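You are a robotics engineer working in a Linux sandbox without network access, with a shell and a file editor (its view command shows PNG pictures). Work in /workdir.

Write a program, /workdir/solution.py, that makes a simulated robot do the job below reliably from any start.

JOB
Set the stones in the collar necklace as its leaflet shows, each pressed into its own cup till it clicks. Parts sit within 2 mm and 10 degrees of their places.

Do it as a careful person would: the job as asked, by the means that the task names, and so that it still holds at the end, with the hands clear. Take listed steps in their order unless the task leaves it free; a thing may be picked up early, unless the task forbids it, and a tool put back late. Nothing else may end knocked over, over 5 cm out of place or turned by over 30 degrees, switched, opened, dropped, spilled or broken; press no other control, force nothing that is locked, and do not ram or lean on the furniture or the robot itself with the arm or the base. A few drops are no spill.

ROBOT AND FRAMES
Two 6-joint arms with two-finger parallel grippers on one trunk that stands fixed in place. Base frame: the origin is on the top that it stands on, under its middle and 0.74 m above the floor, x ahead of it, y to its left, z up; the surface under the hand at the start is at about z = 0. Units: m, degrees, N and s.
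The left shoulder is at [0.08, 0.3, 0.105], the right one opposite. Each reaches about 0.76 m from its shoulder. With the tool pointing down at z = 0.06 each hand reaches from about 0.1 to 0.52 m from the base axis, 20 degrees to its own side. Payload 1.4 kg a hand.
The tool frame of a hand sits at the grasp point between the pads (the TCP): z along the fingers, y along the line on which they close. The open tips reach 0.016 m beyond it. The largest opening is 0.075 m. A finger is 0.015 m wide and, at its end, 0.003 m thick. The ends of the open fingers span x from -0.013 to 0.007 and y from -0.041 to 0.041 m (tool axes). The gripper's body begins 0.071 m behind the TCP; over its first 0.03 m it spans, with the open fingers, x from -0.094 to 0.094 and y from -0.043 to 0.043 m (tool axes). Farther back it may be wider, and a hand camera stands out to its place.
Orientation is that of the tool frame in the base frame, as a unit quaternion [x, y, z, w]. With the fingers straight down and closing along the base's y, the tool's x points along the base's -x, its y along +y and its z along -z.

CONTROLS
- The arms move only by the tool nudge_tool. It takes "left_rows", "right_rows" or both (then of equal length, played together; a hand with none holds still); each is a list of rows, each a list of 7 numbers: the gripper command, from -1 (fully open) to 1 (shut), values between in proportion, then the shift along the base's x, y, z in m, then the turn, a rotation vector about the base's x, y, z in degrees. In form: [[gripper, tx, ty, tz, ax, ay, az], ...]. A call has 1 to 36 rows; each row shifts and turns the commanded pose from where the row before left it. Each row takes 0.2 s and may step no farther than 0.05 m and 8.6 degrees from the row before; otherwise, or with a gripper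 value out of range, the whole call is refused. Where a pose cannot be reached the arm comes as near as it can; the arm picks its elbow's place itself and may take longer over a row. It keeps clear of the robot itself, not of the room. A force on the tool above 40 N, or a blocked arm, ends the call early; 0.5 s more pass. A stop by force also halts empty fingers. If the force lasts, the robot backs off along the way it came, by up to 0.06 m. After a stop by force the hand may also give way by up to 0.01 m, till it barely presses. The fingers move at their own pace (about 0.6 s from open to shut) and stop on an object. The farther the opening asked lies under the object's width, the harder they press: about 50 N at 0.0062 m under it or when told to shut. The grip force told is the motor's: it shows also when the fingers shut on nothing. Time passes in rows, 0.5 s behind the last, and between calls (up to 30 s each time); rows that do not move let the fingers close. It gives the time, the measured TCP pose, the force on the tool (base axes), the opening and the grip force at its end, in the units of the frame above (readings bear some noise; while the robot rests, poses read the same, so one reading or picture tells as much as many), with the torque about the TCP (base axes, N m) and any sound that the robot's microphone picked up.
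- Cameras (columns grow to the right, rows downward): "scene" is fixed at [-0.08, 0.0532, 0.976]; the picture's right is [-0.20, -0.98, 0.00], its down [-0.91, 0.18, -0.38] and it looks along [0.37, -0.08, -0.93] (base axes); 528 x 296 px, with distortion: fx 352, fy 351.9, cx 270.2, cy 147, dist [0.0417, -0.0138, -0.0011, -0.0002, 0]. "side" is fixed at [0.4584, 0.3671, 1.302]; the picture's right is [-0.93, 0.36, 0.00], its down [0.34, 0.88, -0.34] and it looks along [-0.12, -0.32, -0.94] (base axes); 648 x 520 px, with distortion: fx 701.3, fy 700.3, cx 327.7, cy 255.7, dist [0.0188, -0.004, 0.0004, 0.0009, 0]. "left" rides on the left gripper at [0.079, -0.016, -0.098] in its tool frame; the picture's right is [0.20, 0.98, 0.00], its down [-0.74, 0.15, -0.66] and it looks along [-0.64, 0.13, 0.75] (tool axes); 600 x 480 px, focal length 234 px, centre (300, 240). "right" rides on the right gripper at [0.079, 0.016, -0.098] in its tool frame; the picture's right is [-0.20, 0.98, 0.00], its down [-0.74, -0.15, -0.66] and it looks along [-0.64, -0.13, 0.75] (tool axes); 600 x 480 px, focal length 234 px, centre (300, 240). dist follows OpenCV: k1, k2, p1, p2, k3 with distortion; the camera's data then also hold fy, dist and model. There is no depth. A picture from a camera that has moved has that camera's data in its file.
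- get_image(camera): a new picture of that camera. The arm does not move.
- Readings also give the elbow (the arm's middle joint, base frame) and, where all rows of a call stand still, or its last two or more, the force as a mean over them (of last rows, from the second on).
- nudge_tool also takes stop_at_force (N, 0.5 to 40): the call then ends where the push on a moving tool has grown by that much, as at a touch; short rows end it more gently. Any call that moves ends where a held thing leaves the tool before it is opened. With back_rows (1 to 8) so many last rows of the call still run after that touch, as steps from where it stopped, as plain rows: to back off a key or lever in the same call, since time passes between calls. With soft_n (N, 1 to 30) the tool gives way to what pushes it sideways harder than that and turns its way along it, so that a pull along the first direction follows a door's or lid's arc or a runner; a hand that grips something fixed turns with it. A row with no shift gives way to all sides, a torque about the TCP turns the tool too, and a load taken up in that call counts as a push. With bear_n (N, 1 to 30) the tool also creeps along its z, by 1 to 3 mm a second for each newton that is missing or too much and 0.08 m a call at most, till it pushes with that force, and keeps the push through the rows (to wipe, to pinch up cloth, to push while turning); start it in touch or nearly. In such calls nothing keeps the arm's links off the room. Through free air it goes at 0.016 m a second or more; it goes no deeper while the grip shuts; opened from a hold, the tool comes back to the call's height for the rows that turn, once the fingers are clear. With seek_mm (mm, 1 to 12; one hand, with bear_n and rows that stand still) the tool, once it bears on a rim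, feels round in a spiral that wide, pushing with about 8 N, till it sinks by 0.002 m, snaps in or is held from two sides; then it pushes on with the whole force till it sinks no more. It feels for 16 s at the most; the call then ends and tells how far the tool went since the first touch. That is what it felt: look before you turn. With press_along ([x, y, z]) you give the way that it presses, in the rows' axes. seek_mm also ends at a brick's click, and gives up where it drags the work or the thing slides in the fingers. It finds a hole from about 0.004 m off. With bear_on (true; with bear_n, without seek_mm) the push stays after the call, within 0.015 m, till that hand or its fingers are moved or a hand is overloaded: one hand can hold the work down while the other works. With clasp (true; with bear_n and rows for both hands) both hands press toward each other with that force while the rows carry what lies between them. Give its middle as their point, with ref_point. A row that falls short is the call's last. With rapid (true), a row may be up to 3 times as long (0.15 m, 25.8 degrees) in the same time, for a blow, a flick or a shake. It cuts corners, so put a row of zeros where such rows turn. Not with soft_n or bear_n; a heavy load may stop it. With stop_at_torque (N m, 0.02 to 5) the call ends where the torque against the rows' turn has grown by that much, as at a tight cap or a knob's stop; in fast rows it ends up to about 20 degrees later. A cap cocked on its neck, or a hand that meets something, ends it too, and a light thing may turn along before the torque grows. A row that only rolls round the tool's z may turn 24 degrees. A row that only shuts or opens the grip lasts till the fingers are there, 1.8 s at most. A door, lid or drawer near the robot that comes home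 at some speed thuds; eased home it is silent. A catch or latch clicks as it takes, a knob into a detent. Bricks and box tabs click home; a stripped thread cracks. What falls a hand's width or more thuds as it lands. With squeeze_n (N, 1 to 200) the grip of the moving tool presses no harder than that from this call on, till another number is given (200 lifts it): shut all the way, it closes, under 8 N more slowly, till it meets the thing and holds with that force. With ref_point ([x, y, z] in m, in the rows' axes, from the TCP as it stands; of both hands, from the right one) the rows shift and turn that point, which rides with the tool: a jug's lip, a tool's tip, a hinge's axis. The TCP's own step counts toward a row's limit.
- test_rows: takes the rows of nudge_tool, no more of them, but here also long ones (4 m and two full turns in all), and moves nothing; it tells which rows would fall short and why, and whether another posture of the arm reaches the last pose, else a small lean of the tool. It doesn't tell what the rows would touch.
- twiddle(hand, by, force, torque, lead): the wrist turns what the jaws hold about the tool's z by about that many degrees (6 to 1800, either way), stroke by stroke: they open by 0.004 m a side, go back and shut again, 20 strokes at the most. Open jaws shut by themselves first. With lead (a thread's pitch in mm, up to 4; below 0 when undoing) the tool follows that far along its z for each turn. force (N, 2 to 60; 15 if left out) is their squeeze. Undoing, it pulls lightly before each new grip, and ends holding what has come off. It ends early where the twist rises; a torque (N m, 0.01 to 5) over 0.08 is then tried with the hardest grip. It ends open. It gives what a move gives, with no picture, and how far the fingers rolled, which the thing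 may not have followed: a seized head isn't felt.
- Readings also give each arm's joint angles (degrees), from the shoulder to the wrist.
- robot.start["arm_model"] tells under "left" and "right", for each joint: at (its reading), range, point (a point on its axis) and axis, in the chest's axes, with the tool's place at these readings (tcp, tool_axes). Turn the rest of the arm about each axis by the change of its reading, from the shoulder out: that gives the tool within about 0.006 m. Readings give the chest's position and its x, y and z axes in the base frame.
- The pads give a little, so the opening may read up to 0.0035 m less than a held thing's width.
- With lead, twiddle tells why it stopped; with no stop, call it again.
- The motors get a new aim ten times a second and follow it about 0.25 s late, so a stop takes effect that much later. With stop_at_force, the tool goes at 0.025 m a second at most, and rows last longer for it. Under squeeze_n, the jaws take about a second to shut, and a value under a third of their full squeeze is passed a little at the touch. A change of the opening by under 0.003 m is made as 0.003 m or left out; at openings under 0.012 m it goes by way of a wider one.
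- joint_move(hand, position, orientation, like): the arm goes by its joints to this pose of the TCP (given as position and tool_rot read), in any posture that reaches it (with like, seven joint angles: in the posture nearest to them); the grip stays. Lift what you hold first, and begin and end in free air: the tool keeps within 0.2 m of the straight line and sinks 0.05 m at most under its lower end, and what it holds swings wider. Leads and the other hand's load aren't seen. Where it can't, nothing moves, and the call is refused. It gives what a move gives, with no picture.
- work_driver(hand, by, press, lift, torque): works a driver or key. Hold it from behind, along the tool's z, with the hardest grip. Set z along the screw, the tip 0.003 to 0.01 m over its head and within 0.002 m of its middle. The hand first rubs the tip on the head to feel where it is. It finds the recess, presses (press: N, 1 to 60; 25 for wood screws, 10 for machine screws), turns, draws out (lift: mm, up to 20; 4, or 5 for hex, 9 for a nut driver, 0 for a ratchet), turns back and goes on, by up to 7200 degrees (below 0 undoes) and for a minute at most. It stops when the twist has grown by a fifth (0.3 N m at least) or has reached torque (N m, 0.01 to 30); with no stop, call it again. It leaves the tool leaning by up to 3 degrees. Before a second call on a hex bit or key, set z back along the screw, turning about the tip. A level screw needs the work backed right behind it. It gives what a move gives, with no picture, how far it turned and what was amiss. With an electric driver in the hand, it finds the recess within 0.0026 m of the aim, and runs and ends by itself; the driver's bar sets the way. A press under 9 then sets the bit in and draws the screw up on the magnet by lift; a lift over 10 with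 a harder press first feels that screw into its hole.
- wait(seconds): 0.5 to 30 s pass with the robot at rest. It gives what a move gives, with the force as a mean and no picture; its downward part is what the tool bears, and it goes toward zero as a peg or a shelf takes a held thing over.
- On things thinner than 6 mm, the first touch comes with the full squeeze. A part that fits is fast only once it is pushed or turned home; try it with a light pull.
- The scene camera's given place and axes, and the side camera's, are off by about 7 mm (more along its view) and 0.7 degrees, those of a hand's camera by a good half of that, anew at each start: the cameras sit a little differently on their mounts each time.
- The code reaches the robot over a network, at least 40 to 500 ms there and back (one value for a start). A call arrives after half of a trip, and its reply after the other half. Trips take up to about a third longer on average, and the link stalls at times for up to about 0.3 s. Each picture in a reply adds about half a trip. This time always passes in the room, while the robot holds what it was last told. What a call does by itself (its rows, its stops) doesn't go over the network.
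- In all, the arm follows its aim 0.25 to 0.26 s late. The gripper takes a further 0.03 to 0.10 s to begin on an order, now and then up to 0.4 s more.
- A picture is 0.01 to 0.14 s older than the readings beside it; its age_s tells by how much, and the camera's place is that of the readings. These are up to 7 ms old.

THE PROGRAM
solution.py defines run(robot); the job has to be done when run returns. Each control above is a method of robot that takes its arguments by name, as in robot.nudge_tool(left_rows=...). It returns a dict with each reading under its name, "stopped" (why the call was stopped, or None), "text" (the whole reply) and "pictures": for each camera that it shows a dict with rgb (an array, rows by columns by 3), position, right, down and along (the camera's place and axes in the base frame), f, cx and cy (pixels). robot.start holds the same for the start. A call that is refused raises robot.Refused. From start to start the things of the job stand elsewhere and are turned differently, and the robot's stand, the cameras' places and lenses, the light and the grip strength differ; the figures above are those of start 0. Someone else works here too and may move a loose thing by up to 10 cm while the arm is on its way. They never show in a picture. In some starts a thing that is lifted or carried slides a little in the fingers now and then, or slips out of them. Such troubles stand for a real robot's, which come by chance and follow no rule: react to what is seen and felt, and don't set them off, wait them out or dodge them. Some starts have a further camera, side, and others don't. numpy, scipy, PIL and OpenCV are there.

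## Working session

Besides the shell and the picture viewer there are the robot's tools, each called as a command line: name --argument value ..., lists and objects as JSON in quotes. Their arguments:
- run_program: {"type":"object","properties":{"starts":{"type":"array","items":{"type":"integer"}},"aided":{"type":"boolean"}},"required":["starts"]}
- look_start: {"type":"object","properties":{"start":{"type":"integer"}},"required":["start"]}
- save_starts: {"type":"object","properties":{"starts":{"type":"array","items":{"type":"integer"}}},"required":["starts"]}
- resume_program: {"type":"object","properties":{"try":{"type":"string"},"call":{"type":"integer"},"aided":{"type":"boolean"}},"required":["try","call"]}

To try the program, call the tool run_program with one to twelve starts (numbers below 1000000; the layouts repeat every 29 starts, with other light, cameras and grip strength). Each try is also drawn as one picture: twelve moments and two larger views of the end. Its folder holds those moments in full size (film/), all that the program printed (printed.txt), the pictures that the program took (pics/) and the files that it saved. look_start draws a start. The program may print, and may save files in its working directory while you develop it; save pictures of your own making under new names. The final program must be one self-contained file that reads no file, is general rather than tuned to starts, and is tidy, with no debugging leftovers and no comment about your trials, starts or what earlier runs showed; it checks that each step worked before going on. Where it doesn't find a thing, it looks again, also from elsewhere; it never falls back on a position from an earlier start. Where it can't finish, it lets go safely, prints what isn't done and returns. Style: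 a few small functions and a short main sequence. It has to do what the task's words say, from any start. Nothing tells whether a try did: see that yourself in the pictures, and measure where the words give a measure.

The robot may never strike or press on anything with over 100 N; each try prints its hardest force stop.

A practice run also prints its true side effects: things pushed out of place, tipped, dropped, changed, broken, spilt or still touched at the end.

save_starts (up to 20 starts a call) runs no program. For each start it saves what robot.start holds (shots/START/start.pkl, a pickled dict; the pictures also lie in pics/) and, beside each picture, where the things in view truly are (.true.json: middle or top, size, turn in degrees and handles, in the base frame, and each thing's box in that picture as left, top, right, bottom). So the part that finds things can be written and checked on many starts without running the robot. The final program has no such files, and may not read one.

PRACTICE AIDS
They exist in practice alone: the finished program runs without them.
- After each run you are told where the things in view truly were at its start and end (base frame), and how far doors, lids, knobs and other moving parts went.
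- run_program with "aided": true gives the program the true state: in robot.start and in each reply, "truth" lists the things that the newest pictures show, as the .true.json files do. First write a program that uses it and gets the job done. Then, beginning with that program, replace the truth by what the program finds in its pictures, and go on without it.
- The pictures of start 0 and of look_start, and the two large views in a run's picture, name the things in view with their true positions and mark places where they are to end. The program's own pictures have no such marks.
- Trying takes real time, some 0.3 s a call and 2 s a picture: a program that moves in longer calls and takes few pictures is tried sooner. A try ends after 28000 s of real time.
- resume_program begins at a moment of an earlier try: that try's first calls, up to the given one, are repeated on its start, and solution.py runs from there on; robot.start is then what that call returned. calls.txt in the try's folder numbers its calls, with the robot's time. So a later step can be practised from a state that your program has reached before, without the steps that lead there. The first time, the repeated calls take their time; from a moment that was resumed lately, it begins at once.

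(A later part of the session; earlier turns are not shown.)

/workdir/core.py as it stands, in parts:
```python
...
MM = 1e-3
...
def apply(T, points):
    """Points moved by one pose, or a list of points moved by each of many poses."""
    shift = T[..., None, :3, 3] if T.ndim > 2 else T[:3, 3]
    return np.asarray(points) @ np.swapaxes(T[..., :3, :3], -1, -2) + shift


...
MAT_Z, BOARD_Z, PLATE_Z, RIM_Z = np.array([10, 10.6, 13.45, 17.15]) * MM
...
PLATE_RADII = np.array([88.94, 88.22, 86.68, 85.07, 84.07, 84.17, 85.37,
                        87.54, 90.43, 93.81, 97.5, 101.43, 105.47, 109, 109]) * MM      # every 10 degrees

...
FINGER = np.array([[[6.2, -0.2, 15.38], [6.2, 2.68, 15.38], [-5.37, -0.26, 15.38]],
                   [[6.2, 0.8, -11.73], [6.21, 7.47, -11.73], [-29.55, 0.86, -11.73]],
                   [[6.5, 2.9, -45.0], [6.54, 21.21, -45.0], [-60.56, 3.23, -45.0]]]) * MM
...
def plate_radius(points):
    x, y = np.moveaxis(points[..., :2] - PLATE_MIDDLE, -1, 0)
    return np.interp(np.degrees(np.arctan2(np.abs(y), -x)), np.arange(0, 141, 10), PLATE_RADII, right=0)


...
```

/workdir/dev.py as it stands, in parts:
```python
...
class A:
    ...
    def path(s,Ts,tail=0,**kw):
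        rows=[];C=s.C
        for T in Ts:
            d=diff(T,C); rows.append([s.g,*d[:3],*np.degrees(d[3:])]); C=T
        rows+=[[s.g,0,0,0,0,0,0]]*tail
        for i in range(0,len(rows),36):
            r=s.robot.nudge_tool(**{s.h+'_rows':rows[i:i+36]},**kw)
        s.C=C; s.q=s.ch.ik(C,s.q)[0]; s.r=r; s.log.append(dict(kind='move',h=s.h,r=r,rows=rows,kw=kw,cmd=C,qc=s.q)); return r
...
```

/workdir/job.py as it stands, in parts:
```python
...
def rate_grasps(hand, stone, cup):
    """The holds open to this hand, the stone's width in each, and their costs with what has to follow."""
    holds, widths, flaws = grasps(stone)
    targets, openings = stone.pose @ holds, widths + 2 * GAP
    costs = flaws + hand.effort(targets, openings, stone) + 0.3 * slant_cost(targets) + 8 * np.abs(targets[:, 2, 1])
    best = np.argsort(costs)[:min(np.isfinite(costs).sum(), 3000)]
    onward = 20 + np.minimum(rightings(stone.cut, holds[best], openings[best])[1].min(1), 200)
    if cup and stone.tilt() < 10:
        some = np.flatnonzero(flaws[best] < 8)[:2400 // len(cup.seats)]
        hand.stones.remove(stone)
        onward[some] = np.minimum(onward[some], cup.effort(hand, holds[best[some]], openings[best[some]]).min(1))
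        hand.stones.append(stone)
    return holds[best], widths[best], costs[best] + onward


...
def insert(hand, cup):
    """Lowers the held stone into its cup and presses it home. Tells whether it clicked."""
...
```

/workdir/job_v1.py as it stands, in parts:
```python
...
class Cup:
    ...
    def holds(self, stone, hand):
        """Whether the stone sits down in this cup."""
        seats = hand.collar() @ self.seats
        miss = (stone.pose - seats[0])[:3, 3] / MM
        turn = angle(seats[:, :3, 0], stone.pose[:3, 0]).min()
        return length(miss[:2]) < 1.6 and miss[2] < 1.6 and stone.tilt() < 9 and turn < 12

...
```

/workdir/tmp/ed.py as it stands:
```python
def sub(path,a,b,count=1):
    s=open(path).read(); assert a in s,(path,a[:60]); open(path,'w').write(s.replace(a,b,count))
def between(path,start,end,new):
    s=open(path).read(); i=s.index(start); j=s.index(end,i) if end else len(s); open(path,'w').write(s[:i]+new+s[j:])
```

```bash
cd /workdir && python - <<'E'
import sys; sys.path.insert(0,'tmp')
from ed import *
sub('core.py',"np.arange(0, 141, 10), PLATE_RADII, right=0)","np.arange(0, 131, 10), PLATE_RADII)")
sub('core.py',"105.47, 109, 109]) * MM ","105.47, 109]) * MM ")
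sub('job.py',"        some = np.flatnonzero(flaws[best] < 8)[:2400 // len(cup.seats)]\n",
"        over_rim = apply(holds[best], FINGER[0])[..., 2].min(1) > RIM_Z - PLATE_Z + 1.5 * MM\n        some = np.flatnonzero((flaws[best] < 8) & over_rim)[:2400 // len(cup.seats)]\n")
E
python tmp/pl.py 0,16 all | cut -c1-900
```

```text
0 te0 r r0.38 sl0 ln0 w16 tip6.2 e1 cup3 1.7s | re0 r r0.47 sl10 ln0 w16 tip6.7 e2 cup4 0.9s | re0 l r0.44 sl0 ln0 w16 tip6.2 e1 cup4 1.2s | te0 l r0.30 sl0 ln0 w16 tip6.2 e1 cup3 2.0s | te90 l r0.49 sl20 ln0 w15 tip7.5 e2 ->32 0.4s | wh0 l r0.40 sl0 ln0 w16 tip6.2 e1 cup3 1.8s | wh0 r r0.23 sl0 ln0 w16 tip6.2 e1 cup3 2.3s | pu0 l r0.20 sl0 ln0 w17 tip6.2 e1 cup3 1.8s | pu0 l r0.42 sl0 ln0 w17 tip6.2 e2 cup4 1.2s | gr0 l r0.45 sl0 ln0 w17 tip6.2 e2 cup3 1.2s | gr0 r r0.14 sl0 ln0 w17 tip6.2 e5 cup3 1.8s | pi0 r r0.32 sl0 ln0 w19 tip6.2 e1 cup3 1.6s | bl0 l r0.19 sl0 ln0 w22 tip6.2 e1 cup4 1.8s
16 te0 r r0.35 sl0 ln0 w16 tip6.2 e1 cup4 2.2s | re0 l r0.22 sl0 ln0 w16 tip6.2 e1 cup3 1.9s | re0 r r0.36 sl0 ln0 w16 tip6.2 e1 cup3 1.8s | te0 l r0.33 sl0 ln0 w16 tip6.2 e1 cup3 1.7s | te0 l r0.37 sl0 ln0 w16 tip6.2 e1 cup3 1.6s | wh0 l r0.54 sl25 ln0 w16 tip8.2 e1 cup9 1.1s | wh0 r r0.29 sl0 ln0 w16 tip6.2 e1 cup3 2.1s | pu0 l r0.09 sl20 ln0 w17 tip8.0 e18 cup6 1.4s | pu0 l r0.38 sl0 ln0 w17 tip6.2 e1 cup3 1.3s | gr0 l r0.27 sl0 ln0 w17 tip6.2 e1 cup3 1.6s | gr0 r r0.19 sl0 ln0 w17 tip6.2 e1 cup3 1.6s | pi0 r r0.20 sl0 ln0 w19 tip6.2 e1 cup4 1.5s | bl33 l r0.10 sl27 ln0 w29 tip7.7 e25 ->20 1.0s
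maxrss MB 284
```

run_program --starts '[58,59,61,62,64,66,67,68]' --aided true

```text
start 58: the program ran to its end; ended at 1927 s after 880 calls; force stops 0; side effects: none; picture: runs/021_start58/film.png
truly, at the start (base frame, m): teal round stone middle [0.514, 0.127, 0.008], turned 116.0 degrees; teal round stone middle [0.34, 0.184, 0.018], turned 158.0 degrees; teal round stone middle [0.412, -0.159, 0.018], turned 24.0 degrees; red round stone middle [0.496, 0.249, 0.008], turned 73.0 degrees; red round stone middle [0.509, -0.17, 0.008], turned -71.0 degrees; white round stone middle [0.177, -0.103, 0.008], turned 74.0 degrees; white round stone middle [0.411, 0.105, 0.018], turned 113.0 degrees; purple square stone middle [0.462, 0.193, 0.017], turned 77.0 degrees; purple square stone middle [0.222, 0.187, 0.017], turned 44.0 degrees; green square stone middle [0.168, -0.207, 0.007], turned 168.0 degrees; green square stone middle [0.469, 0.107, 0.017], turned -6.0 degrees; blue oval stone middle [0.247, 0.277, 0.008], turned -116.0 degrees; pink drop stone middle [0.186, -0.002, 0.008], turned 118.0 degrees; teal t-shirt middle [0.356, -0.562, 0.036], its own corners (two of the hem, then the upper outer ends) [[0.36, -0.641, 0.005], [0.352, -0.569, 0.005], [0.454, -0.513, 0.005], [0.279, -0.617, 0.005]], the middle of its top edge [0.379, -0.478, 0.009], 20% lying open; white basket middle [0.365, -0.565, 0.043], turned 0.0 degrees; short brown ring cone middle [0.675, 0.295, 0.028], turned -90.0 degrees
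truly, at the end (base frame, m): teal round stone middle [0.373, -0.079, 0.021], turned -57.0 degrees; teal round stone middle [0.371, 0.033, 0.021], turned -63.0 degrees; teal round stone middle [0.349, -0.023, 0.021], turned 35.0 degrees; red round stone middle [0.355, -0.054, 0.022], turned -175.0 degrees; red round stone middle [0.354, 0.007, 0.021], turned -59.0 degrees; white round stone middle [0.4, -0.095, 0.021], turned 81.0 degrees; white round stone middle [0.397, 0.05, 0.021], turned -50.0 degrees; purple square stone middle [0.318, -0.062, 0.02], turned 90.0 degrees; purple square stone middle [0.316, 0.014, 0.02], turned 91.0 degrees; green square stone middle [0.338, -0.094, 0.02], turned -179.0 degrees; green square stone middle [0.336, 0.047, 0.02], turned 1.0 degrees; blue oval stone middle [0.312, -0.024, 0.021], turned -88.0 degrees; pink drop stone middle [0.27, -0.025, 0.021], turned -90.0 degrees; teal t-shirt middle [0.356, -0.562, 0.036], its own corners (two of the hem, then the upper outer ends) [[0.36, -0.641, 0.005], [0.352, -0.569, 0.005], [0.454, -0.513, 0.005], [0.279, -0.617, 0.005]], the middle of its top edge [0.379, -0.478, 0.009], 20% lying open; white basket middle [0.365, -0.565, 0.043], turned 0.0 degrees
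real 2006s cpu 96s sim 1926s calls 880 pics 308

start 59: the program ran to its end; ended at 1595 s after 911 calls; force stops 0; side effects: none; picture: runs/021_start59/film.png
truly, at the start (base frame, m): teal round stone middle [0.362, 0.146, 0.018], turned -170.0 degrees; teal round stone middle [0.295, 0.196, 0.018], turned -26.0 degrees; teal round stone middle [0.425, -0.202, 0.018], turned -86.0 degrees; red round stone middle [0.127, 0.097, 0.008], turned -90.0 degrees; red round stone middle [0.325, -0.223, 0.018], turned 32.0 degrees; white round stone middle [0.155, -0.243, 0.008], turned -1.0 degrees; white round stone middle [0.393, -0.147, 0.018], turned -12.0 degrees; purple square stone middle [0.445, 0.126, 0.017], turned -177.0 degrees; purple square stone middle [0.149, 0.247, 0.007], turned -134.0 degrees; green square stone middle [0.188, -0.199, 0.017], turned -45.0 degrees; green square stone middle [0.337, 0.195, 0.017], turned -103.0 degrees; blue oval stone middle [0.127, 0.164, 0.008], turned -163.0 degrees; pink drop stone middle [0.116, -0.186, 0.008], turned 5.0 degrees; short brown ring cone middle [0.625, 0.295, 0.028], turned -90.0 degrees; short white ring cone middle [0.625, -0.395, 0.028], turned -90.0 degrees; short beige ring cone middle [0.625, 0.405, 0.028], turned -90.0 degrees
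truly, at the end (base frame, m): teal round stone middle [0.301, -0.021, 0.021], turned -16.0 degrees; teal round stone middle [0.321, 0.037, 0.021], turned 71.0 degrees; teal round stone middle [0.327, -0.075, 0.021], turned -47.0 degrees; red round stone middle [0.305, 0.01, 0.021], turned 23.0 degrees; red round stone middle [0.308, -0.051, 0.021], turned -58.0 degrees; white round stone middle [0.355, -0.091, 0.021], turned -42.0 degrees; white round stone middle [0.347, 0.055, 0.021], turned -179.0 degrees; purple square stone middle [0.267, 0.015, 0.02], turned 3.0 degrees; purple square stone middle [0.271, -0.06, 0.02], turned 2.0 degrees; green square stone middle [0.293, -0.091, 0.02], turned 3.0 degrees; green square stone middle [0.285, 0.049, 0.02], turned 93.0 degrees; blue oval stone middle [0.264, -0.023, 0.021], turned 92.0 degrees; pink drop stone middle [0.223, -0.025, 0.021], turned -86.0 degrees; teal t-shirt middle [0.306, -0.562, 0.036], its own corners (two of the hem, then the upper outer ends) [[0.31, -0.641, 0.005], [0.302, -0.569, 0.005], [0.404, -0.513, 0.005], [0.229, -0.617, 0.005]], the middle of its top edge [0.329, -0.478, 0.009], 20% lying open; white basket middle [0.315, -0.565, 0.043], turned 0.0 degrees
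real 1687s cpu 83s sim 1595s calls 911 pics 268

start 61: the program ran to its end; ended at 1674 s after 758 calls; force stops 0; side effects: none; picture: runs/021_start61/film.png
truly, at the start (base frame, m): teal round stone middle [0.46, 0.169, 0.008], turned 151.0 degrees; teal round stone middle [0.463, 0.251, 0.008], turned -1.0 degrees; teal round stone middle [0.461, -0.031, 0.008], turned -75.0 degrees; red round stone middle [0.323, 0.329, 0.008], turned -18.0 degrees; red round stone middle [0.349, -0.131, 0.018], turned 14.0 degrees; white round stone middle [0.231, -0.14, 0.018], turned -15.0 degrees; white round stone middle [0.3, -0.178, 0.018], turned -153.0 degrees; purple square stone middle [0.339, 0.254, 0.017], turned 110.0 degrees; purple square stone middle [0.175, 0.185, 0.017], turned -89.0 degrees; green square stone middle [0.159, 0.051, 0.007], turned 120.0 degrees; green square stone middle [0.404, 0.205, 0.017], turned 93.0 degrees; blue oval stone middle [0.162, 0.232, 0.014], turned 109.0 degrees; pink drop stone middle [0.15, -0.131, 0.008], turned 93.0 degrees; teal t-shirt middle [0.306, -0.512, 0.036], its own corners (two of the hem, then the upper outer ends) [[0.31, -0.591, 0.005], [0.302, -0.519, 0.005], [0.404, -0.463, 0.005], [0.229, -0.567, 0.005]], the middle of its top edge [0.329, -0.428, 0.009], 20% lying open; short white ring cone middle [0.625, -0.345, 0.028], turned -90.0 degrees; white basket middle [0.315, -0.515, 0.043], turned 0.0 degrees
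truly, at the end (base frame, m): teal round stone middle [0.32, 0.087, 0.021], turned 90.0 degrees; teal round stone middle [0.32, -0.025, 0.021], turned -52.0 degrees; teal round stone middle [0.296, 0.031, 0.021], turned -42.0 degrees; red round stone middle [0.302, 0.001, 0.021], turned -160.0 degrees; red round stone middle [0.302, 0.062, 0.021], turned -125.0 degrees; white round stone middle [0.346, 0.104, 0.021], turned -173.0 degrees; white round stone middle [0.346, -0.042, 0.021], turned -71.0 degrees; purple square stone middle [0.264, -0.006, 0.02], turned 90.0 degrees; purple square stone middle [0.264, 0.069, 0.02], turned -91.0 degrees; green square stone middle [0.284, 0.102, 0.02], turned 90.0 degrees; green square stone middle [0.284, -0.039, 0.02], turned 89.0 degrees; blue oval stone middle [0.259, 0.031, 0.021], turned -89.0 degrees; pink drop stone middle [0.218, 0.032, 0.021], turned -91.0 degrees; teal t-shirt middle [0.306, -0.512, 0.036], its own corners (two of the hem, then the upper outer ends) [[0.31, -0.591, 0.005], [0.302, -0.519, 0.005], [0.404, -0.463, 0.005], [0.229, -0.567, 0.005]], the middle of its top edge [0.329, -0.428, 0.009], 20% lying open; white basket middle [0.315, -0.515, 0.043], turned 0.0 degrees; short grey ring cone middle [0.625, -0.455, 0.028], turned -90.0 degrees
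real 1646s cpu 79s sim 1673s calls 758 pics 250

start 62: the program ran to its end; ended at 1908 s after 802 calls; force stops 0; side effects: none; picture: runs/021_start62/film.png
truly, at the start (base frame, m): teal round stone middle [0.423, 0.091, 0.018], turned -3.0 degrees; teal round stone middle [0.43, 0.148, 0.018], turned -120.0 degrees; teal round stone middle [0.381, -0.21, 0.018], turned -116.0 degrees; red round stone middle [0.273, 0.162, 0.018], turned 17.0 degrees; red round stone middle [0.472, -0.288, 0.008], turned 159.0 degrees; white round stone middle [0.264, -0.383, 0.008], turned -160.0 degrees; white round stone middle [0.352, -0.276, 0.018], turned 165.0 degrees; purple square stone middle [0.437, -0.229, 0.017], turned 146.0 degrees; purple square stone middle [0.163, 0.219, 0.007], turned 41.0 degrees; green square stone middle [0.275, -0.359, 0.007], turned 40.0 degrees; green square stone middle [0.337, 0.145, 0.017], turned -103.0 degrees; blue oval stone middle [0.12, 0.123, 0.008], turned -88.0 degrees; pink drop stone middle [0.157, -0.14, 0.007], turned 92.0 degrees; short brown ring cone middle [0.625, 0.245, 0.028], turned -90.0 degrees; short beige ring cone middle [0.625, 0.355, 0.028], turned -90.0 degrees; black project board middle [0.31, -0.07, 0.01], turned -90.0 degrees
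truly, at the end (base frame, m): teal round stone middle [0.321, -0.013, 0.021], turned 180.0 degrees; teal round stone middle [0.318, -0.125, 0.021], turned -161.0 degrees; teal round stone middle [0.296, -0.068, 0.021], turned -101.0 degrees; red round stone middle [0.303, -0.038, 0.021], turned 160.0 degrees; red round stone middle [0.301, -0.099, 0.021], turned 64.0 degrees; white round stone middle [0.344, -0.142, 0.021], turned -82.0 degrees; white round stone middle [0.347, 0.003, 0.021], turned -139.0 degrees; purple square stone middle [0.265, -0.03, 0.02], turned -91.0 degrees; purple square stone middle [0.263, -0.105, 0.02], turned 179.0 degrees; green square stone middle [0.282, -0.138, 0.02], turned 179.0 degrees; green square stone middle [0.286, 0.002, 0.02], turned 89.0 degrees; blue oval stone middle [0.259, -0.068, 0.021], turned -91.0 degrees; pink drop stone middle [0.218, -0.067, 0.021], turned -91.0 degrees; teal t-shirt middle [0.306, -0.612, 0.036], its own corners (two of the hem, then the upper outer ends) [[0.31, -0.691, 0.005], [0.302, -0.619, 0.005], [0.404, -0.563, 0.005], [0.229, -0.667, 0.005]], the middle of its top edge [0.329, -0.528, 0.009], 20% lying open; white basket middle [0.315, -0.615, 0.043], turned 0.0 degrees; collar necklace middle [0.316, -0.069, 0.013], turned -91.0 degrees
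real 1895s cpu 90s sim 1908s calls 802 pics 276

start 64: the program ran to its end; ended at 1192 s after 582 calls; force stops 0; side effects: none; picture: runs/021_start64/film.png
truly, at the start (base frame, m): teal round stone middle [0.405, 0.222, 0.018], turned 90.0 degrees; teal round stone middle [0.463, 0.233, 0.008], turned 89.0 degrees; teal round stone middle [0.303, -0.09, 0.018], turned 117.0 degrees; red round stone middle [0.294, 0.286, 0.018], turned 106.0 degrees; red round stone middle [0.362, -0.178, 0.018], turned 2.0 degrees; white round stone middle [0.141, -0.174, 0.008], turned -47.0 degrees; white round stone middle [0.418, -0.15, 0.018], turned -116.0 degrees; purple square stone middle [0.43, 0.186, 0.017], turned -100.0 degrees; purple square stone middle [0.112, 0.188, 0.007], turned -92.0 degrees; green square stone middle [0.148, -0.054, 0.007], turned 175.0 degrees; green square stone middle [0.368, 0.224, 0.017], turned -127.0 degrees; blue oval stone middle [0.223, 0.321, 0.008], turned -20.0 degrees; pink drop stone middle [0.213, -0.111, 0.018], turned 138.0 degrees; teal t-shirt middle [0.306, -0.512, 0.036], its own corners (two of the hem, then the upper outer ends) [[0.31, -0.591, 0.005], [0.302, -0.519, 0.005], [0.404, -0.463, 0.005], [0.229, -0.567, 0.005]], the middle of its top edge [0.329, -0.428, 0.009], 20% lying open; white basket middle [0.315, -0.515, 0.043], turned 0.0 degrees; short white ring cone middle [0.625, -0.345, 0.028], turned -90.0 degrees
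truly, at the end (base frame, m): teal round stone middle [0.319, 0.085, 0.021], turned -116.0 degrees; teal round stone middle [0.319, -0.027, 0.021], turned 40.0 degrees; teal round stone middle [0.296, 0.029, 0.021], turned -36.0 degrees; red round stone middle [0.302, 0.059, 0.021], turned -134.0 degrees; red round stone middle [0.302, -0.002, 0.021], turned 39.0 degrees; white round stone middle [0.346, -0.044, 0.021], turned -6.0 degrees; white round stone middle [0.345, 0.102, 0.021], turned -105.0 degrees; purple square stone middle [0.264, -0.009, 0.02], turned -90.0 degrees; purple square stone middle [0.264, 0.067, 0.02], turned 1.0 degrees; green square stone middle [0.284, -0.041, 0.02], turned 0.0 degrees; green square stone middle [0.284, 0.099, 0.02], turned -90.0 degrees; blue oval stone middle [0.259, 0.029, 0.021], turned -90.0 degrees; pink drop stone middle [0.217, 0.029, 0.021], turned -91.0 degrees; teal t-shirt middle [0.306, -0.512, 0.036], its own corners (two of the hem, then the upper outer ends) [[0.31, -0.591, 0.005], [0.302, -0.519, 0.005], [0.404, -0.463, 0.005], [0.229, -0.567, 0.005]], the middle of its top edge [0.329, -0.428, 0.009], 20% lying open; white basket middle [0.315, -0.515, 0.043], turned 0.0 degrees
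real 1174s cpu 60s sim 1192s calls 582 pics 183

start 66: the program ran to its end; ended at 1494 s after 686 calls; force stops 0; side effects: none; picture: runs/021_start66/film.png
truly, at the start (base frame, m): teal round stone middle [0.42, 0.169, 0.018], turned -8.0 degrees; teal round stone middle [0.482, 0.164, 0.018], turned 168.0 degrees; teal round stone middle [0.364, -0.194, 0.018], turned 168.0 degrees; red round stone middle [0.314, 0.26, 0.008], turned -56.0 degrees; red round stone middle [0.4, -0.199, 0.018], turned 63.0 degrees; white round stone middle [0.367, -0.246, 0.018], turned 68.0 degrees; white round stone middle [0.396, -0.142, 0.018], turned -65.0 degrees; purple square stone middle [0.385, 0.139, 0.017], turned -93.0 degrees; purple square stone middle [0.17, 0.178, 0.007], turned -142.0 degrees; green square stone middle [0.311, -0.19, 0.017], turned -122.0 degrees; green square stone middle [0.343, 0.143, 0.017], turned -11.0 degrees; blue oval stone middle [0.173, 0.132, 0.008], turned -89.0 degrees; pink drop stone middle [0.203, -0.227, 0.008], turned -58.0 degrees; teal t-shirt middle [0.356, -0.562, 0.036], its own corners (two of the hem, then the upper outer ends) [[0.36, -0.641, 0.005], [0.352, -0.569, 0.005], [0.454, -0.513, 0.005], [0.279, -0.617, 0.005]], the middle of its top edge [0.379, -0.478, 0.009], 20% lying open; white basket middle [0.365, -0.565, 0.043], turned 0.0 degrees; short brown ring cone middle [0.675, 0.295, 0.028], turned -90.0 degrees
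truly, at the end (base frame, m): teal round stone middle [0.372, 0.036, 0.021], turned -10.0 degrees; teal round stone middle [0.371, -0.076, 0.021], turned -63.0 degrees; teal round stone middle [0.347, -0.02, 0.021], turned 152.0 degrees; red round stone middle [0.354, -0.05, 0.021], turned -104.0 degrees; red round stone middle [0.354, 0.011, 0.021], turned -77.0 degrees; white round stone middle [0.397, -0.093, 0.021], turned 127.0 degrees; white round stone middle [0.398, 0.053, 0.021], turned -58.0 degrees; purple square stone middle [0.316, 0.018, 0.02], turned 89.0 degrees; purple square stone middle [0.316, -0.057, 0.02], turned 0.0 degrees; green square stone middle [0.335, -0.09, 0.02], turned -1.0 degrees; green square stone middle [0.336, 0.051, 0.02], turned 179.0 degrees; blue oval stone middle [0.31, -0.019, 0.021], turned -91.0 degrees; pink drop stone middle [0.269, -0.019, 0.021], turned -89.0 degrees; teal t-shirt middle [0.356, -0.562, 0.036], its own corners (two of the hem, then the upper outer ends) [[0.36, -0.641, 0.005], [0.352, -0.569, 0.005], [0.454, -0.513, 0.005], [0.279, -0.617, 0.005]], the middle of its top edge [0.379, -0.478, 0.009], 20% lying open; white basket middle [0.365, -0.565, 0.043], turned 0.0 degrees
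real 1538s cpu 68s sim 1494s calls 686 pics 245

start 67: the program ran to its end; ended at 1949 s after 869 calls; force stops 0; side effects: none; picture: runs/021_start67/film.png
truly, at the start (base frame, m): teal round stone middle [0.512, 0.049, 0.008], turned 0.0 degrees; teal round stone middle [0.522, 0.122, 0.008], turned -13.0 degrees; teal round stone middle [0.433, 0.063, 0.018], turned -166.0 degrees; red round stone middle [0.223, 0.079, 0.018], turned 109.0 degrees; red round stone middle [0.454, -0.253, 0.018], turned -155.0 degrees; white round stone middle [0.345, -0.377, 0.008], turned -153.0 degrees; white round stone middle [0.492, -0.284, 0.018], turned 140.0 degrees; purple square stone middle [0.389, -0.25, 0.017], turned -156.0 degrees; purple square stone middle [0.233, 0.152, 0.017], turned 165.0 degrees; green square stone middle [0.193, -0.207, 0.007], turned -8.0 degrees; green square stone middle [0.472, 0.078, 0.017], turned 101.0 degrees; blue oval stone middle [0.199, 0.196, 0.008], turned -72.0 degrees; pink drop stone middle [0.232, -0.256, 0.018], turned 33.0 degrees; black project board middle [0.36, -0.07, 0.01], turned -90.0 degrees; collar necklace middle [0.365, -0.07, 0.013], turned -90.0 degrees; short brown ring cone middle [0.675, 0.245, 0.028], turned -90.0 degrees
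truly, at the end (base frame, m): teal round stone middle [0.372, -0.016, 0.021], turned 123.0 degrees; teal round stone middle [0.372, -0.128, 0.021], turned -119.0 degrees; teal round stone middle [0.348, -0.072, 0.021], turned -45.0 degrees; red round stone middle [0.354, -0.042, 0.021], turned -90.0 degrees; red round stone middle [0.354, -0.103, 0.021], turned 60.0 degrees; white round stone middle [0.398, -0.145, 0.021], turned -135.0 degrees; white round stone middle [0.398, 0.001, 0.021], turned -1.0 degrees; purple square stone middle [0.317, -0.11, 0.02], turned 90.0 degrees; purple square stone middle [0.316, -0.034, 0.02], turned -179.0 degrees; green square stone middle [0.336, -0.142, 0.02], turned 0.0 degrees; green square stone middle [0.336, -0.002, 0.02], turned 0.0 degrees; blue oval stone middle [0.311, -0.072, 0.021], turned -88.0 degrees; pink drop stone middle [0.27, -0.072, 0.021], turned -90.0 degrees; teal t-shirt middle [0.356, -0.612, 0.036], its own corners (two of the hem, then the upper outer ends) [[0.36, -0.691, 0.005], [0.352, -0.619, 0.005], [0.454, -0.563, 0.005], [0.279, -0.667, 0.005]], the middle of its top edge [0.379, -0.528, 0.009], 20% lying open; white basket middle [0.365, -0.615, 0.043], turned 0.0 degrees; collar necklace middle [0.369, -0.072, 0.013], turned -90.0 degrees
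real 2102s cpu 87s sim 1949s calls 869 pics 292

start 68: the program ran to its end; ended at 1176 s after 577 calls; force stops 0; side effects: none; picture: runs/021_start68/film.png
truly, at the start (base frame, m): teal round stone middle [0.49, 0.245, 0.018], turned 24.0 degrees; teal round stone middle [0.511, 0.148, 0.008], turned 22.0 degrees; teal round stone middle [0.397, -0.125, 0.018], turned 10.0 degrees; red round stone middle [0.34, 0.302, 0.008], turned -32.0 degrees; red round stone middle [0.399, -0.185, 0.018], turned 45.0 degrees; white round stone middle [0.192, -0.067, 0.008], turned -135.0 degrees; white round stone middle [0.482, -0.097, 0.018], turned 141.0 degrees; purple square stone middle [0.396, 0.181, 0.017], turned -76.0 degrees; purple square stone middle [0.181, 0.264, 0.007], turned 177.0 degrees; green square stone middle [0.197, 0.013, 0.007], turned -70.0 degrees; green square stone middle [0.354, 0.247, 0.017], turned 76.0 degrees; blue oval stone middle [0.214, 0.206, 0.015], turned 75.0 degrees; pink drop stone middle [0.367, -0.263, 0.008], turned -46.0 degrees; teal t-shirt middle [0.356, -0.512, 0.036], its own corners (two of the hem, then the upper outer ends) [[0.36, -0.591, 0.005], [0.352, -0.519, 0.005], [0.454, -0.463, 0.005], [0.279, -0.567, 0.005]], the middle of its top edge [0.379, -0.428, 0.009], 20% lying open; white basket middle [0.365, -0.515, 0.043], turned 0.0 degrees; black project board middle [0.36, 0.03, 0.01], turned -90.0 degrees
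truly, at the end (base frame, m): teal round stone middle [0.37, 0.088, 0.021], turned -165.0 degrees; teal round stone middle [0.345, 0.032, 0.021], turned -178.0 degrees; teal round stone middle [0.369, -0.025, 0.021], turned 27.0 degrees; red round stone middle [0.352, 0.062, 0.021], turned 110.0 degrees; red round stone middle [0.351, 0.001, 0.021], turned 58.0 degrees; white round stone middle [0.395, -0.042, 0.021], turned 30.0 degrees; white round stone middle [0.396, 0.104, 0.021], turned -50.0 degrees; purple square stone middle [0.314, 0.07, 0.02], turned -92.0 degrees; purple square stone middle [0.313, -0.006, 0.02], turned -179.0 degrees; green square stone middle [0.333, -0.038, 0.02], turned -91.0 degrees; green square stone middle [0.334, 0.102, 0.02], turned 180.0 degrees; blue oval stone middle [0.308, 0.032, 0.021], turned -91.0 degrees; pink drop stone middle [0.267, 0.032, 0.021], turned -90.0 degrees; teal t-shirt middle [0.356, -0.512, 0.036], its own corners (two of the hem, then the upper outer ends) [[0.36, -0.591, 0.005], [0.352, -0.519, 0.005], [0.454, -0.463, 0.005], [0.279, -0.567, 0.005]], the middle of its top edge [0.379, -0.428, 0.009], 20% lying open; white basket middle [0.365, -0.515, 0.043], turned 0.0 degrees
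real 1190s cpu 62s sim 1176s calls 577 pics 198
```

```bash
cd /workdir; python tmp/sm.py 21 58,59,61,62,64,66,67,68 | cut -c1-1300; grep -h "STOPPED\|REFUSED\|Traceback\|FINGERS" runs/021_start*/log.txt | cut -c1-200
```

```text
== 58
SURVEY | #72 te t119(true0)(e62) t135(true0)(e60) R-lost | SURVEY | #144 te t0 R z14.7 b16 SET | #174 re t0 R noins put | #203 re t0 L z14.7 b16 SET | #234 re t0 L z13.6 b30 z13.4 b23 SET | #281 te t0 L z15.1 b16 SET | #314 te t90 t89 L put | #343 te t83 t85 R put | #374 te t0 R z14.8 b16 SET | #403 wh t0 L z15.5 b16 SET | #437 wh t0 R z15.1 b16 SET | #479 pu t0 L z14.4 b16 SET | #519 pu t0 L z14.9 b16 SET | #558 gr t0 L z17. z14.1 b10 SET | #595 gr t0 R z14.7 b10 SET | #628 pi t0 L z14. b16 SET | #659 bl t0 L z16.5 z14.1 b30 z13.7 b30 noins put | #729 bl t0(e3) L z17.3 z17.2 z16.9 b30 noins put | #783 bl t0(e3) L z17.1 z17.1 z16.9 b30 noins put | #839 bl t0 L z17.6 z16.7 b10 SET
== 59
SURVEY | #72 te t0 L z15.3 b16 SET | #104 re t90 L put | #132 re t0 L z14.5 b16 SET | #168 re t0 R z14.7 b16 SET | #205 te t0 L z14.4 b16 SET | #244 te t0 R z15.4 b16 SET | #274 wh t0 R z15.7 b16 SET | #301 wh t0 R noplan t0 t0 L noplan | #359 wh t0 t0 R z14.7 b16 SET | #424 pu t0 L z14.5 b16 SET | #462 pu t0 t0 L SLIP noins | SURVEY | #580 pu t0 L z14.5 b16 SET | #612 gr t0 L z14.7 b16 SET | #639 gr t0 R z14.7 b16 SET | #671 pi STOP t0 R z13.8 b30 z14.7 b30 z13.9 b30 noins put | #762 pi t0(e13) t0(e13) R z15.1 b16 SET | #795 bl t0(e10) R z13.6 b30 z16.4 b30 z15.9 b30 noins put | #874 bl t0(e13) R z14.7 b16 SET
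== 61
SURVEY | #72 te t0 t0 R noins put | #104 te t0 R z14.8 b16 SET | #133 re t0 R z14.7 b16 SET | #162 re t139 t138 L put | #195 re t178 R put | #219 re t90 L put | #243 re t0 R z14.6 b16 SET | #277 te t0 L z14. b10 SET | #304 te t0 L z14.3 b16 SET | #335 wh t0 R z15.3 b16 SET | #372 wh t0 R z15. b16 SET | #407 pu t0 L z14.8 b10 SET | #448 pu t0 L z15. b16 SET | #478 gr t0 t0 R z14.9 b16 SET | #526 gr t0 L z15.4 b10 SET | #559 pi t0 R z13.9 b16 SET | #593 bl t33 t33 R put | #644 bl t0 R z16.7 z16.7 b30 z14.1 b30 noins put | #713 bl t0 R z17.4 z14.2 b16 SET
== 62
SURVEY | #72 te t0 R z14.8 b16 SET | #102 re t0 L z14.8 b16 SET | #141 re t136 R put | #165 re t88 t88 R put SLIP | SURVEY | #245 re t90 R put | #267 re t0 R z14.8 b16 SET | #294 te t0 L z14.7 b16 SET | #326 te t0 L z17.3 z16.6 b10 SET | #377 wh t0 R z14.9 b16 SET | #417 wh t0 R z14.7 b16 SET | #454 pu t0 R z14.6 b10 SET | #486 pu t0 L z14. b16 SET | #526 gr t0 L z15.1 b16 SET | #553 gr t180 R put | #579 gr t91 R put | #598 gr t0 R z15.7 b16 SET | #631 pi t88 R put | #657 pi t0 R z17.7 z14.7 b16 SET | #695 bl t0 L z14.1 b30 z14. b30 z13.9 b30 noins put | #768 bl t0 L z14.5 b23 SET
== 64
SURVEY | #72 te t0 R z15. b16 SET | #100 re t0 L z14.7 b16 SET | #137 re t0 R z15. b16 SET | #169 te t0 L z14.2 b16 SET | #203 te t89 L put | #224 te t86 t87 R put | #252 te t0 R z14.4 b16 SET | #279 wh t0 R z15.6 b16 SET | #316 wh t0 R z14.1 b16 SET | #348 pu STOP t0 L z13.7 b16 SET | #412 pu t0 L z15.3 b16 SET | #445 gr t0 L z14.8 b16 SET | #474 gr t0 R z14.1 b10 SET | #508 pi t0 t0 R z14.6 b16 SET | #544 bl t0 L z13.9 b16 SET
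== 66
SURVEY | #72 te t0 R z14.8 b10 SET | #107 re t0 R z14.6 b16 SET | #144 re t87 t88 L put | #173 re t0 L z17.3 z14.2 b16 SET | #222 te t0 L z14.5 b16 SET | #255 te t0 L noins put | #282 te t0 L z14.7 b16 SET | #308 wh t0 R z15.4 b16 SET | #342 wh t0 R z16.9 z17.4 z17.3 b30 noins put | #410 wh t0 R z17.6 z14.9 b16 SET | #458 pu t0 L z14.7 b16 SET | #496 pu t0 L z14. b16 SET | #536 gr t0 L z14.2 b16 SET | #569 gr t0 R z17.5 z16.7 b16 SET | #614 pi t0 R z14.7 b16 SET | #648 bl t0 L z13.5 b16 SET
== 67
SURVEY | #72 te t0 L z14.4 b16 SET | #102 re t0 t0 L z14.8 b16 SET | #137 re t0 R z14.4 b16 SET | #169 te t111(true0) t0 L z14.2 b30 z14.2 b30 z14.5 b30 noins put | #260 te t0 L z15.5 b16 SET | #294 te t165(true180)(e3) t165(true180)(e3) L put | #321 te t86 R put | #347 te t0 R z14.4 b16 SET | #374 wh t0 R z15.3 b16 SET | #405 wh t0 R z14.8 b16 SET | #436 pu t0 L z14.3 b16 SET | #468 pu t0 R z14.7 b16 SET | #504 gr t132(true0)(e57) t138(true0)(e52) L-lost | SURVEY | #575 gr t0 L z14.6 b30 z14.9 b30 z14.8 b30 noins put | #648 gr t0(e3) L z15.3 b16 SET | #673 gr t0 R z16.9 z14.3 b16 SET | #720 pi t0(e3) R z15. b16 SET | #760 bl t0 L z14.1 b30 z13.7 b30 z13.6 b30 noins put | #833 bl t0(e3) R z14.5 b16 SET
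== 68
SURVEY | #72 te t0 L noins put | #102 te t0 L z14.4 b16 SET | #131 re t0 L z13.7 b16 SET | #162 re t0 R z14.7 b16 SET | #196 te t0 L z13.8 b16 SET | #232 te t0 R z15. b16 SET | #268 wh t0 R z15. b23 SET | #304 wh t0 R z14.8 b16 SET | #335 pu t0 L z14.8 b16 SET | #373 pu t0 L z16.3 z14.1 b16 SET | #418 gr t0 L z15. b16 SET | #445 gr t0 R z14.6 b16 SET | #475 pi t0 R z14.1 b16 SET | #506 bl t34 t34 R put | #540 bl t0 R z14.9 b16 SET
   850 #523        STOPPED stopped in row 14 (left hand): the held thing left the tool; the commanded pose is now the measured one
  1132 #674      STOPPED stopped in row 8 (right hand): the arm was blocked (arm near the robot's body); the commanded pose is now the measured one
   413 #185        STOPPED stopped in row 1 (right hand): the held thing left the tool; the commanded pose is now the measured one
   746 #353      STOPPED stopped in row 24 (left hand): the arm was blocked (arm near the robot's body); the commanded pose is now the measured one
```

View /workdir/runs/021_start58/film.png

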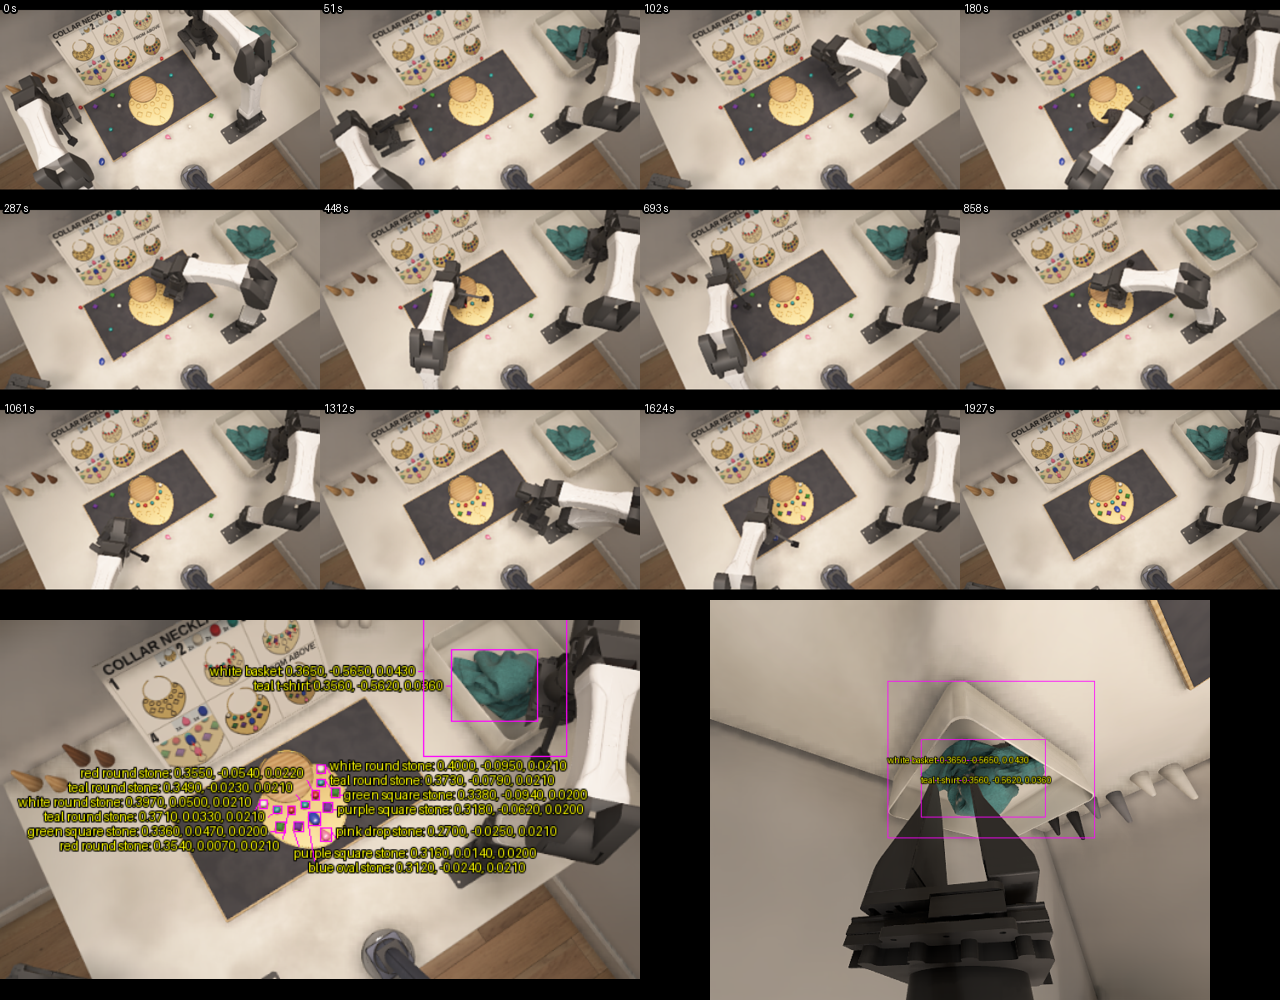

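```bash
cd /workdir && cat > tmp/lg.sh <<'E'
#!/bin/bash
# lg.sh RUN START FROM TO
awk -v a=$3 -v b=$4 '{n=substr($2,2)+0; if(n>=a&&n<=b)print}' runs/$(printf %03d $1)_start$2/log.txt | grep -v "settle\| look \|oracle no" | sed 's/  */ /g' | cut -c1-${5:-200}; echo
E
chmod +x tmp/lg.sh; tmp/lg.sh 21 58 235 281; tmp/lg.sh 21 67 175 235; tmp/lg.sh 21 62 700 745
```

```text
 488 #241 fit_stone: [(89, 27), (90, 17), (91, 37)] score 0.46 lead 0.08 match 0.70 red [135.5 269. 7.5] tilt 0 yaw -62 | true[0. 0. 0.] tilt 0 yaw 73
 488 #241 inspect: left True
 488 #241 plan_grasp: reach 0.44 slant 0 lean 0 w 15.9 tip [-0. -0. 6.2] q [ 2. 41. 72. 66. 92. 85.]
 495 #243 still_there: True 92 38 red [135. 269.6 7.3] tilt 0 yaw -62 | true[ 1. -1. 1.] tilt 0 yaw 73
 503 #246 shut 0.0142
 505 #247 pick: True width 0.0142 held [ 1.2 -0. 14.3]
 505 #247 insert cup [ -9.8 -30.5 13.4] collar [0.6 0.3]
 514 #250 check_hold: True 94 295 held [ 1.1 0.3 14.5] axis [0.01, -0.0, -1.0] F [-3.3, 5.9, -1.3] base [ -6.9 -27.9 41.6] red [ -6.9 -27.8 49. ] tilt 1 yaw 61 | true[ 1. -0. 1.] tilt 0 yaw -165
 524 #254 touch 96 288 base [ -9.6 -31. 13.6] F [2.3, -3.1, 4.3] red [ -9.7 -30.9 21. ] tilt 1 yaw 59 | true[ 2. -1. 1.] tilt 1 yaw -166
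 528 #255 bear 10 [2.27, -5.54, 10.41] [0.3511, -0.0522, 0.0362]
 531 #256 bear 16 [0.95, -4.29, 15.36] [0.3506, -0.0522, 0.0349]
 534 #257 bear 23 [-1.51, -2.11, 21.31] [0.3505, -0.0524, 0.0341]
 537 #258 bear 30 [-5.47, 1.57, 27.34] [0.35, -0.052, 0.0299]
 541 #259 bear 1 [-8.09, 7.74, 10.63] [0.3509, -0.052, 0.0361]
 544 #262 check_hold: True 97 287 held [ 1. 0.4 14.7] axis [0.01, -0.0, -1.0] F [-0.9, 1.2, -3.5] base [-12.4 -27.5 25.6] red [-12.2 -27.6 33. ] tilt 2 yaw 59 | true[ 1. -0. 1.] tilt 3 yaw -167
 572 #274 touch 103 292 base [ -9.9 -31.7 13.4] F [1.1, -2.0, 2.9] red [-10. -31.6 20.8] tilt 1 yaw 60 | true[ 3. -0. 1.] tilt 0 yaw -167
 575 #275 bear 10 [2.2, -4.68, 9.75] [0.3515, -0.0523, 0.0362]
 578 #276 bear 16 [0.4, -3.45, 15.1] [0.3513, -0.0521, 0.035]
 582 #277 HEARD snap
 582 #277 bear 23 [-1.59, -2.21, 21.48] [0.351, -0.052, 0.0342]
 586 #278 HEARD pop
 586 #278 bear 1 [-6.99, 7.42, 8.28] [0.3515, -0.052, 0.0361]
 586 #278 insert: True
 590 #280 let_go: red [ -7.9 -31.3 18.9] tilt 3 slant 1
 591 #281 seat: True SET
 591 #281 advance: True
 591 #281 advance ======== teal [ 7.8 56.1] 0 from teal [-20.1 204.1 17.6]

 381 #179 fit_stone: [(60, 84), (61, 39), (62, 33)] score 0.34 lead 0.02 match 0.82 teal [152. 118.9 8.3] tilt 111 yaw 119 | true[ 0. 0. -0.] tilt 0 yaw 0
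 389 #183 fit_stone: [(60, 84), (61, 39), (62, 33), (63, 83), (64, 207)] score 0.33 lead 0.03 match 0.78 teal [152.4 118.2 7.5] tilt 0 yaw -171 | true[-0. 1. 0.] tilt 0 yaw 0
 389 #183 inspect: left True
 389 #183 plan_grasp: reach 0.52 slant 20 lean 0 w 15.9 tip [-2.2 0.2 8. ] q [29. 52. 52. 59. 98. 35.]
 394 #185 still_there: True 65 49 teal [151.7 118.3 7.4] tilt 0 yaw -170 | true[0. 1. 1.] tilt 0 yaw 0
 420 #196 shut 0.0142
 422 #197 pick: True width 0.0142 held [ 1. 0. 15.1]
 422 #197 insert cup [ 7.8 56.1 13.4] collar [ 1.2 -0. ]
 425 #199 check_hold: True 71 340 held [ 1. -0.1 15.2] axis [-0.34, -0.0, -0.94] F [5.1, -3.8, 0.5] base [10.7 59. 32.8] teal [10.7 58.9 40.2] tilt 1 yaw 121 | true[ 0. 0. -0.] tilt 1 yaw -69
 444 #207 touch 75 226 base [ 9.4 55.7 14.2] F [-1.2, 0.6, 3.2] teal [ 9.4 55.8 21.6] tilt 1 yaw 120 | true[1. 0. 0.] tilt 1 yaw -70
 448 #208 bear 10 [1.98, -1.13, 10.53] [0.365, -0.0083, 0.0341]
 451 #209 bear 16 [0.82, 0.15, 15.81] [0.3647, -0.0086, 0.0333]
 454 #210 bear 23 [-2.42, 3.38, 21.55] [0.3657, -0.01, 0.0322]
 457 #211 bear 30 [-4.98, 5.95, 28.26] [0.3648, -0.0096, 0.0269]
 462 #212 bear 1 [-7.48, 7.37, 10.0] [0.3657, -0.0101, 0.034]
 465 #215 check_hold: True 76 322 held [ 1. -0.3 15.4] axis [-0.34, 0.0, -0.94] F [4.4, -3.8, -1.8] base [ 7. 59.1 30. ] teal [ 7.2 59. 37.4] tilt 1 yaw 120 | true[1. 1. 1.] tilt 0 yaw -84
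 492 #227 touch 82 213 base [ 8.8 55.2 14.2] F [0.4, -0.1, 4.2] teal [ 8.7 55.3 21.6] tilt 1 yaw 120 | true[2. 1. 0.] tilt 2 yaw -84
 496 #228 bear 10 [2.51, -1.84, 10.23] [0.3661, -0.0089, 0.034]
 499 #229 bear 16 [0.65, -0.09, 15.72] [0.3659, -0.009, 0.0331]
 502 #230 bear 23 [-2.23, 2.97, 21.79] [0.366, -0.0087, 0.032]
 506 #231 bear 30 [-5.1, 5.78, 27.85] [0.3657, -0.01, 0.027]
 510 #232 bear 1 [-7.57, 7.37, 10.02] [0.3665, -0.0101, 0.0338]
 513 #235 check_hold: True 83 313 held [-0.1 -0.3 15.3] axis [-0.34, 0.0, -0.94] F [1.3, -2.1, -1.8] base [ 7. 59.8 28.9] teal [ 7.2 59.6 36.3] tilt 2 yaw 120 | true[1. 1. 1.] tilt 1 yaw -83

 1667 #707 fit_stone: [(246, 24), (247, 15), (248, 46)] score 0.57 lead 0.30 match 0.91 blue [-190.2 192. 7.6] tilt 0 yaw 2 | true[0. 1. 0.] tilt 0 yaw -88
 1667 #707 inspect: left True
 1667 #708 plan_grasp: reach 0.19 slant 0 lean -0 w 21.6 tip [ 0. -0. 6.2] q [ 59. -11. 138. 52. 89. 64.]
 1672 #710 still_there: True 249 60 blue [-189.5 191.9 7.4] tilt 0 yaw 2 | true[-0. 1. 1.] tilt 0 yaw -88
 1680 #713 shut 0.0211
 1683 #714 pick: True width 0.0211 held [-0.1 0. 14.3]
 1683 #714 insert cup [-53. 0. 13.4] collar [1.1 1.2]
 1686 #717 check_hold: True 251 204 held [ 0.1 0.3 14.3] axis [-0.01, -0.0, -1.0] F [-4.9, 7.4, -2.3] base [-53.4 5.5 41.2] blue [-53.4 5.5 48.6] tilt 0 yaw -0 | true[0. 0. 0.] tilt 0 yaw -91
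 1702 #723 touch 254 151 base [-51.8 1.6 14.1] F [-2.6, 4.3, 1.7] blue [-51.8 1.7 21.5] tilt 0 yaw -1 | true[-0. 0. 0.] tilt 1 yaw -91
 1706 #724 bear 10 [2.51, -2.82, 9.98] [0.2571, -0.0726, 0.0358]
 1709 #725 bear 16 [3.64, -3.4, 15.44] [0.2574, -0.0722, 0.0346]
 1713 #726 bear 23 [2.83, -0.98, 21.38] [0.257, -0.0725, 0.0336]
 1716 #727 bear 30 [1.59, 2.24, 27.49] [0.2563, -0.0714, 0.0317]
 1720 #728 bear 1 [-3.48, 8.17, 10.14] [0.2573, -0.0727, 0.0358]
 1724 #731 check_hold: True 255 154 held [-0.1 0.4 14.5] axis [-0.01, -0.0, -1.0] F [0.4, -1.1, -3.4] base [-52.3 3.9 28.1] blue [-52.2 3.7 35.5] tilt 2 yaw -0 | true[0. 0. 0.] tilt 1 yaw -91
 1754 #743 touch 261 143 base [-51.5 1.5 14. ] F [0.9, -1.9, 3.1] blue [-51.5 1.6 21.4] tilt 1 yaw -1 | true[ 0. -1. 1.] tilt 1 yaw -92
 1758 #744 bear 10 [3.37, -4.19, 9.54] [0.2576, -0.0734, 0.036]
 1761 #745 bear 16 [2.79, -2.63, 15.56] [0.2577, -0.0731, 0.0347]
```

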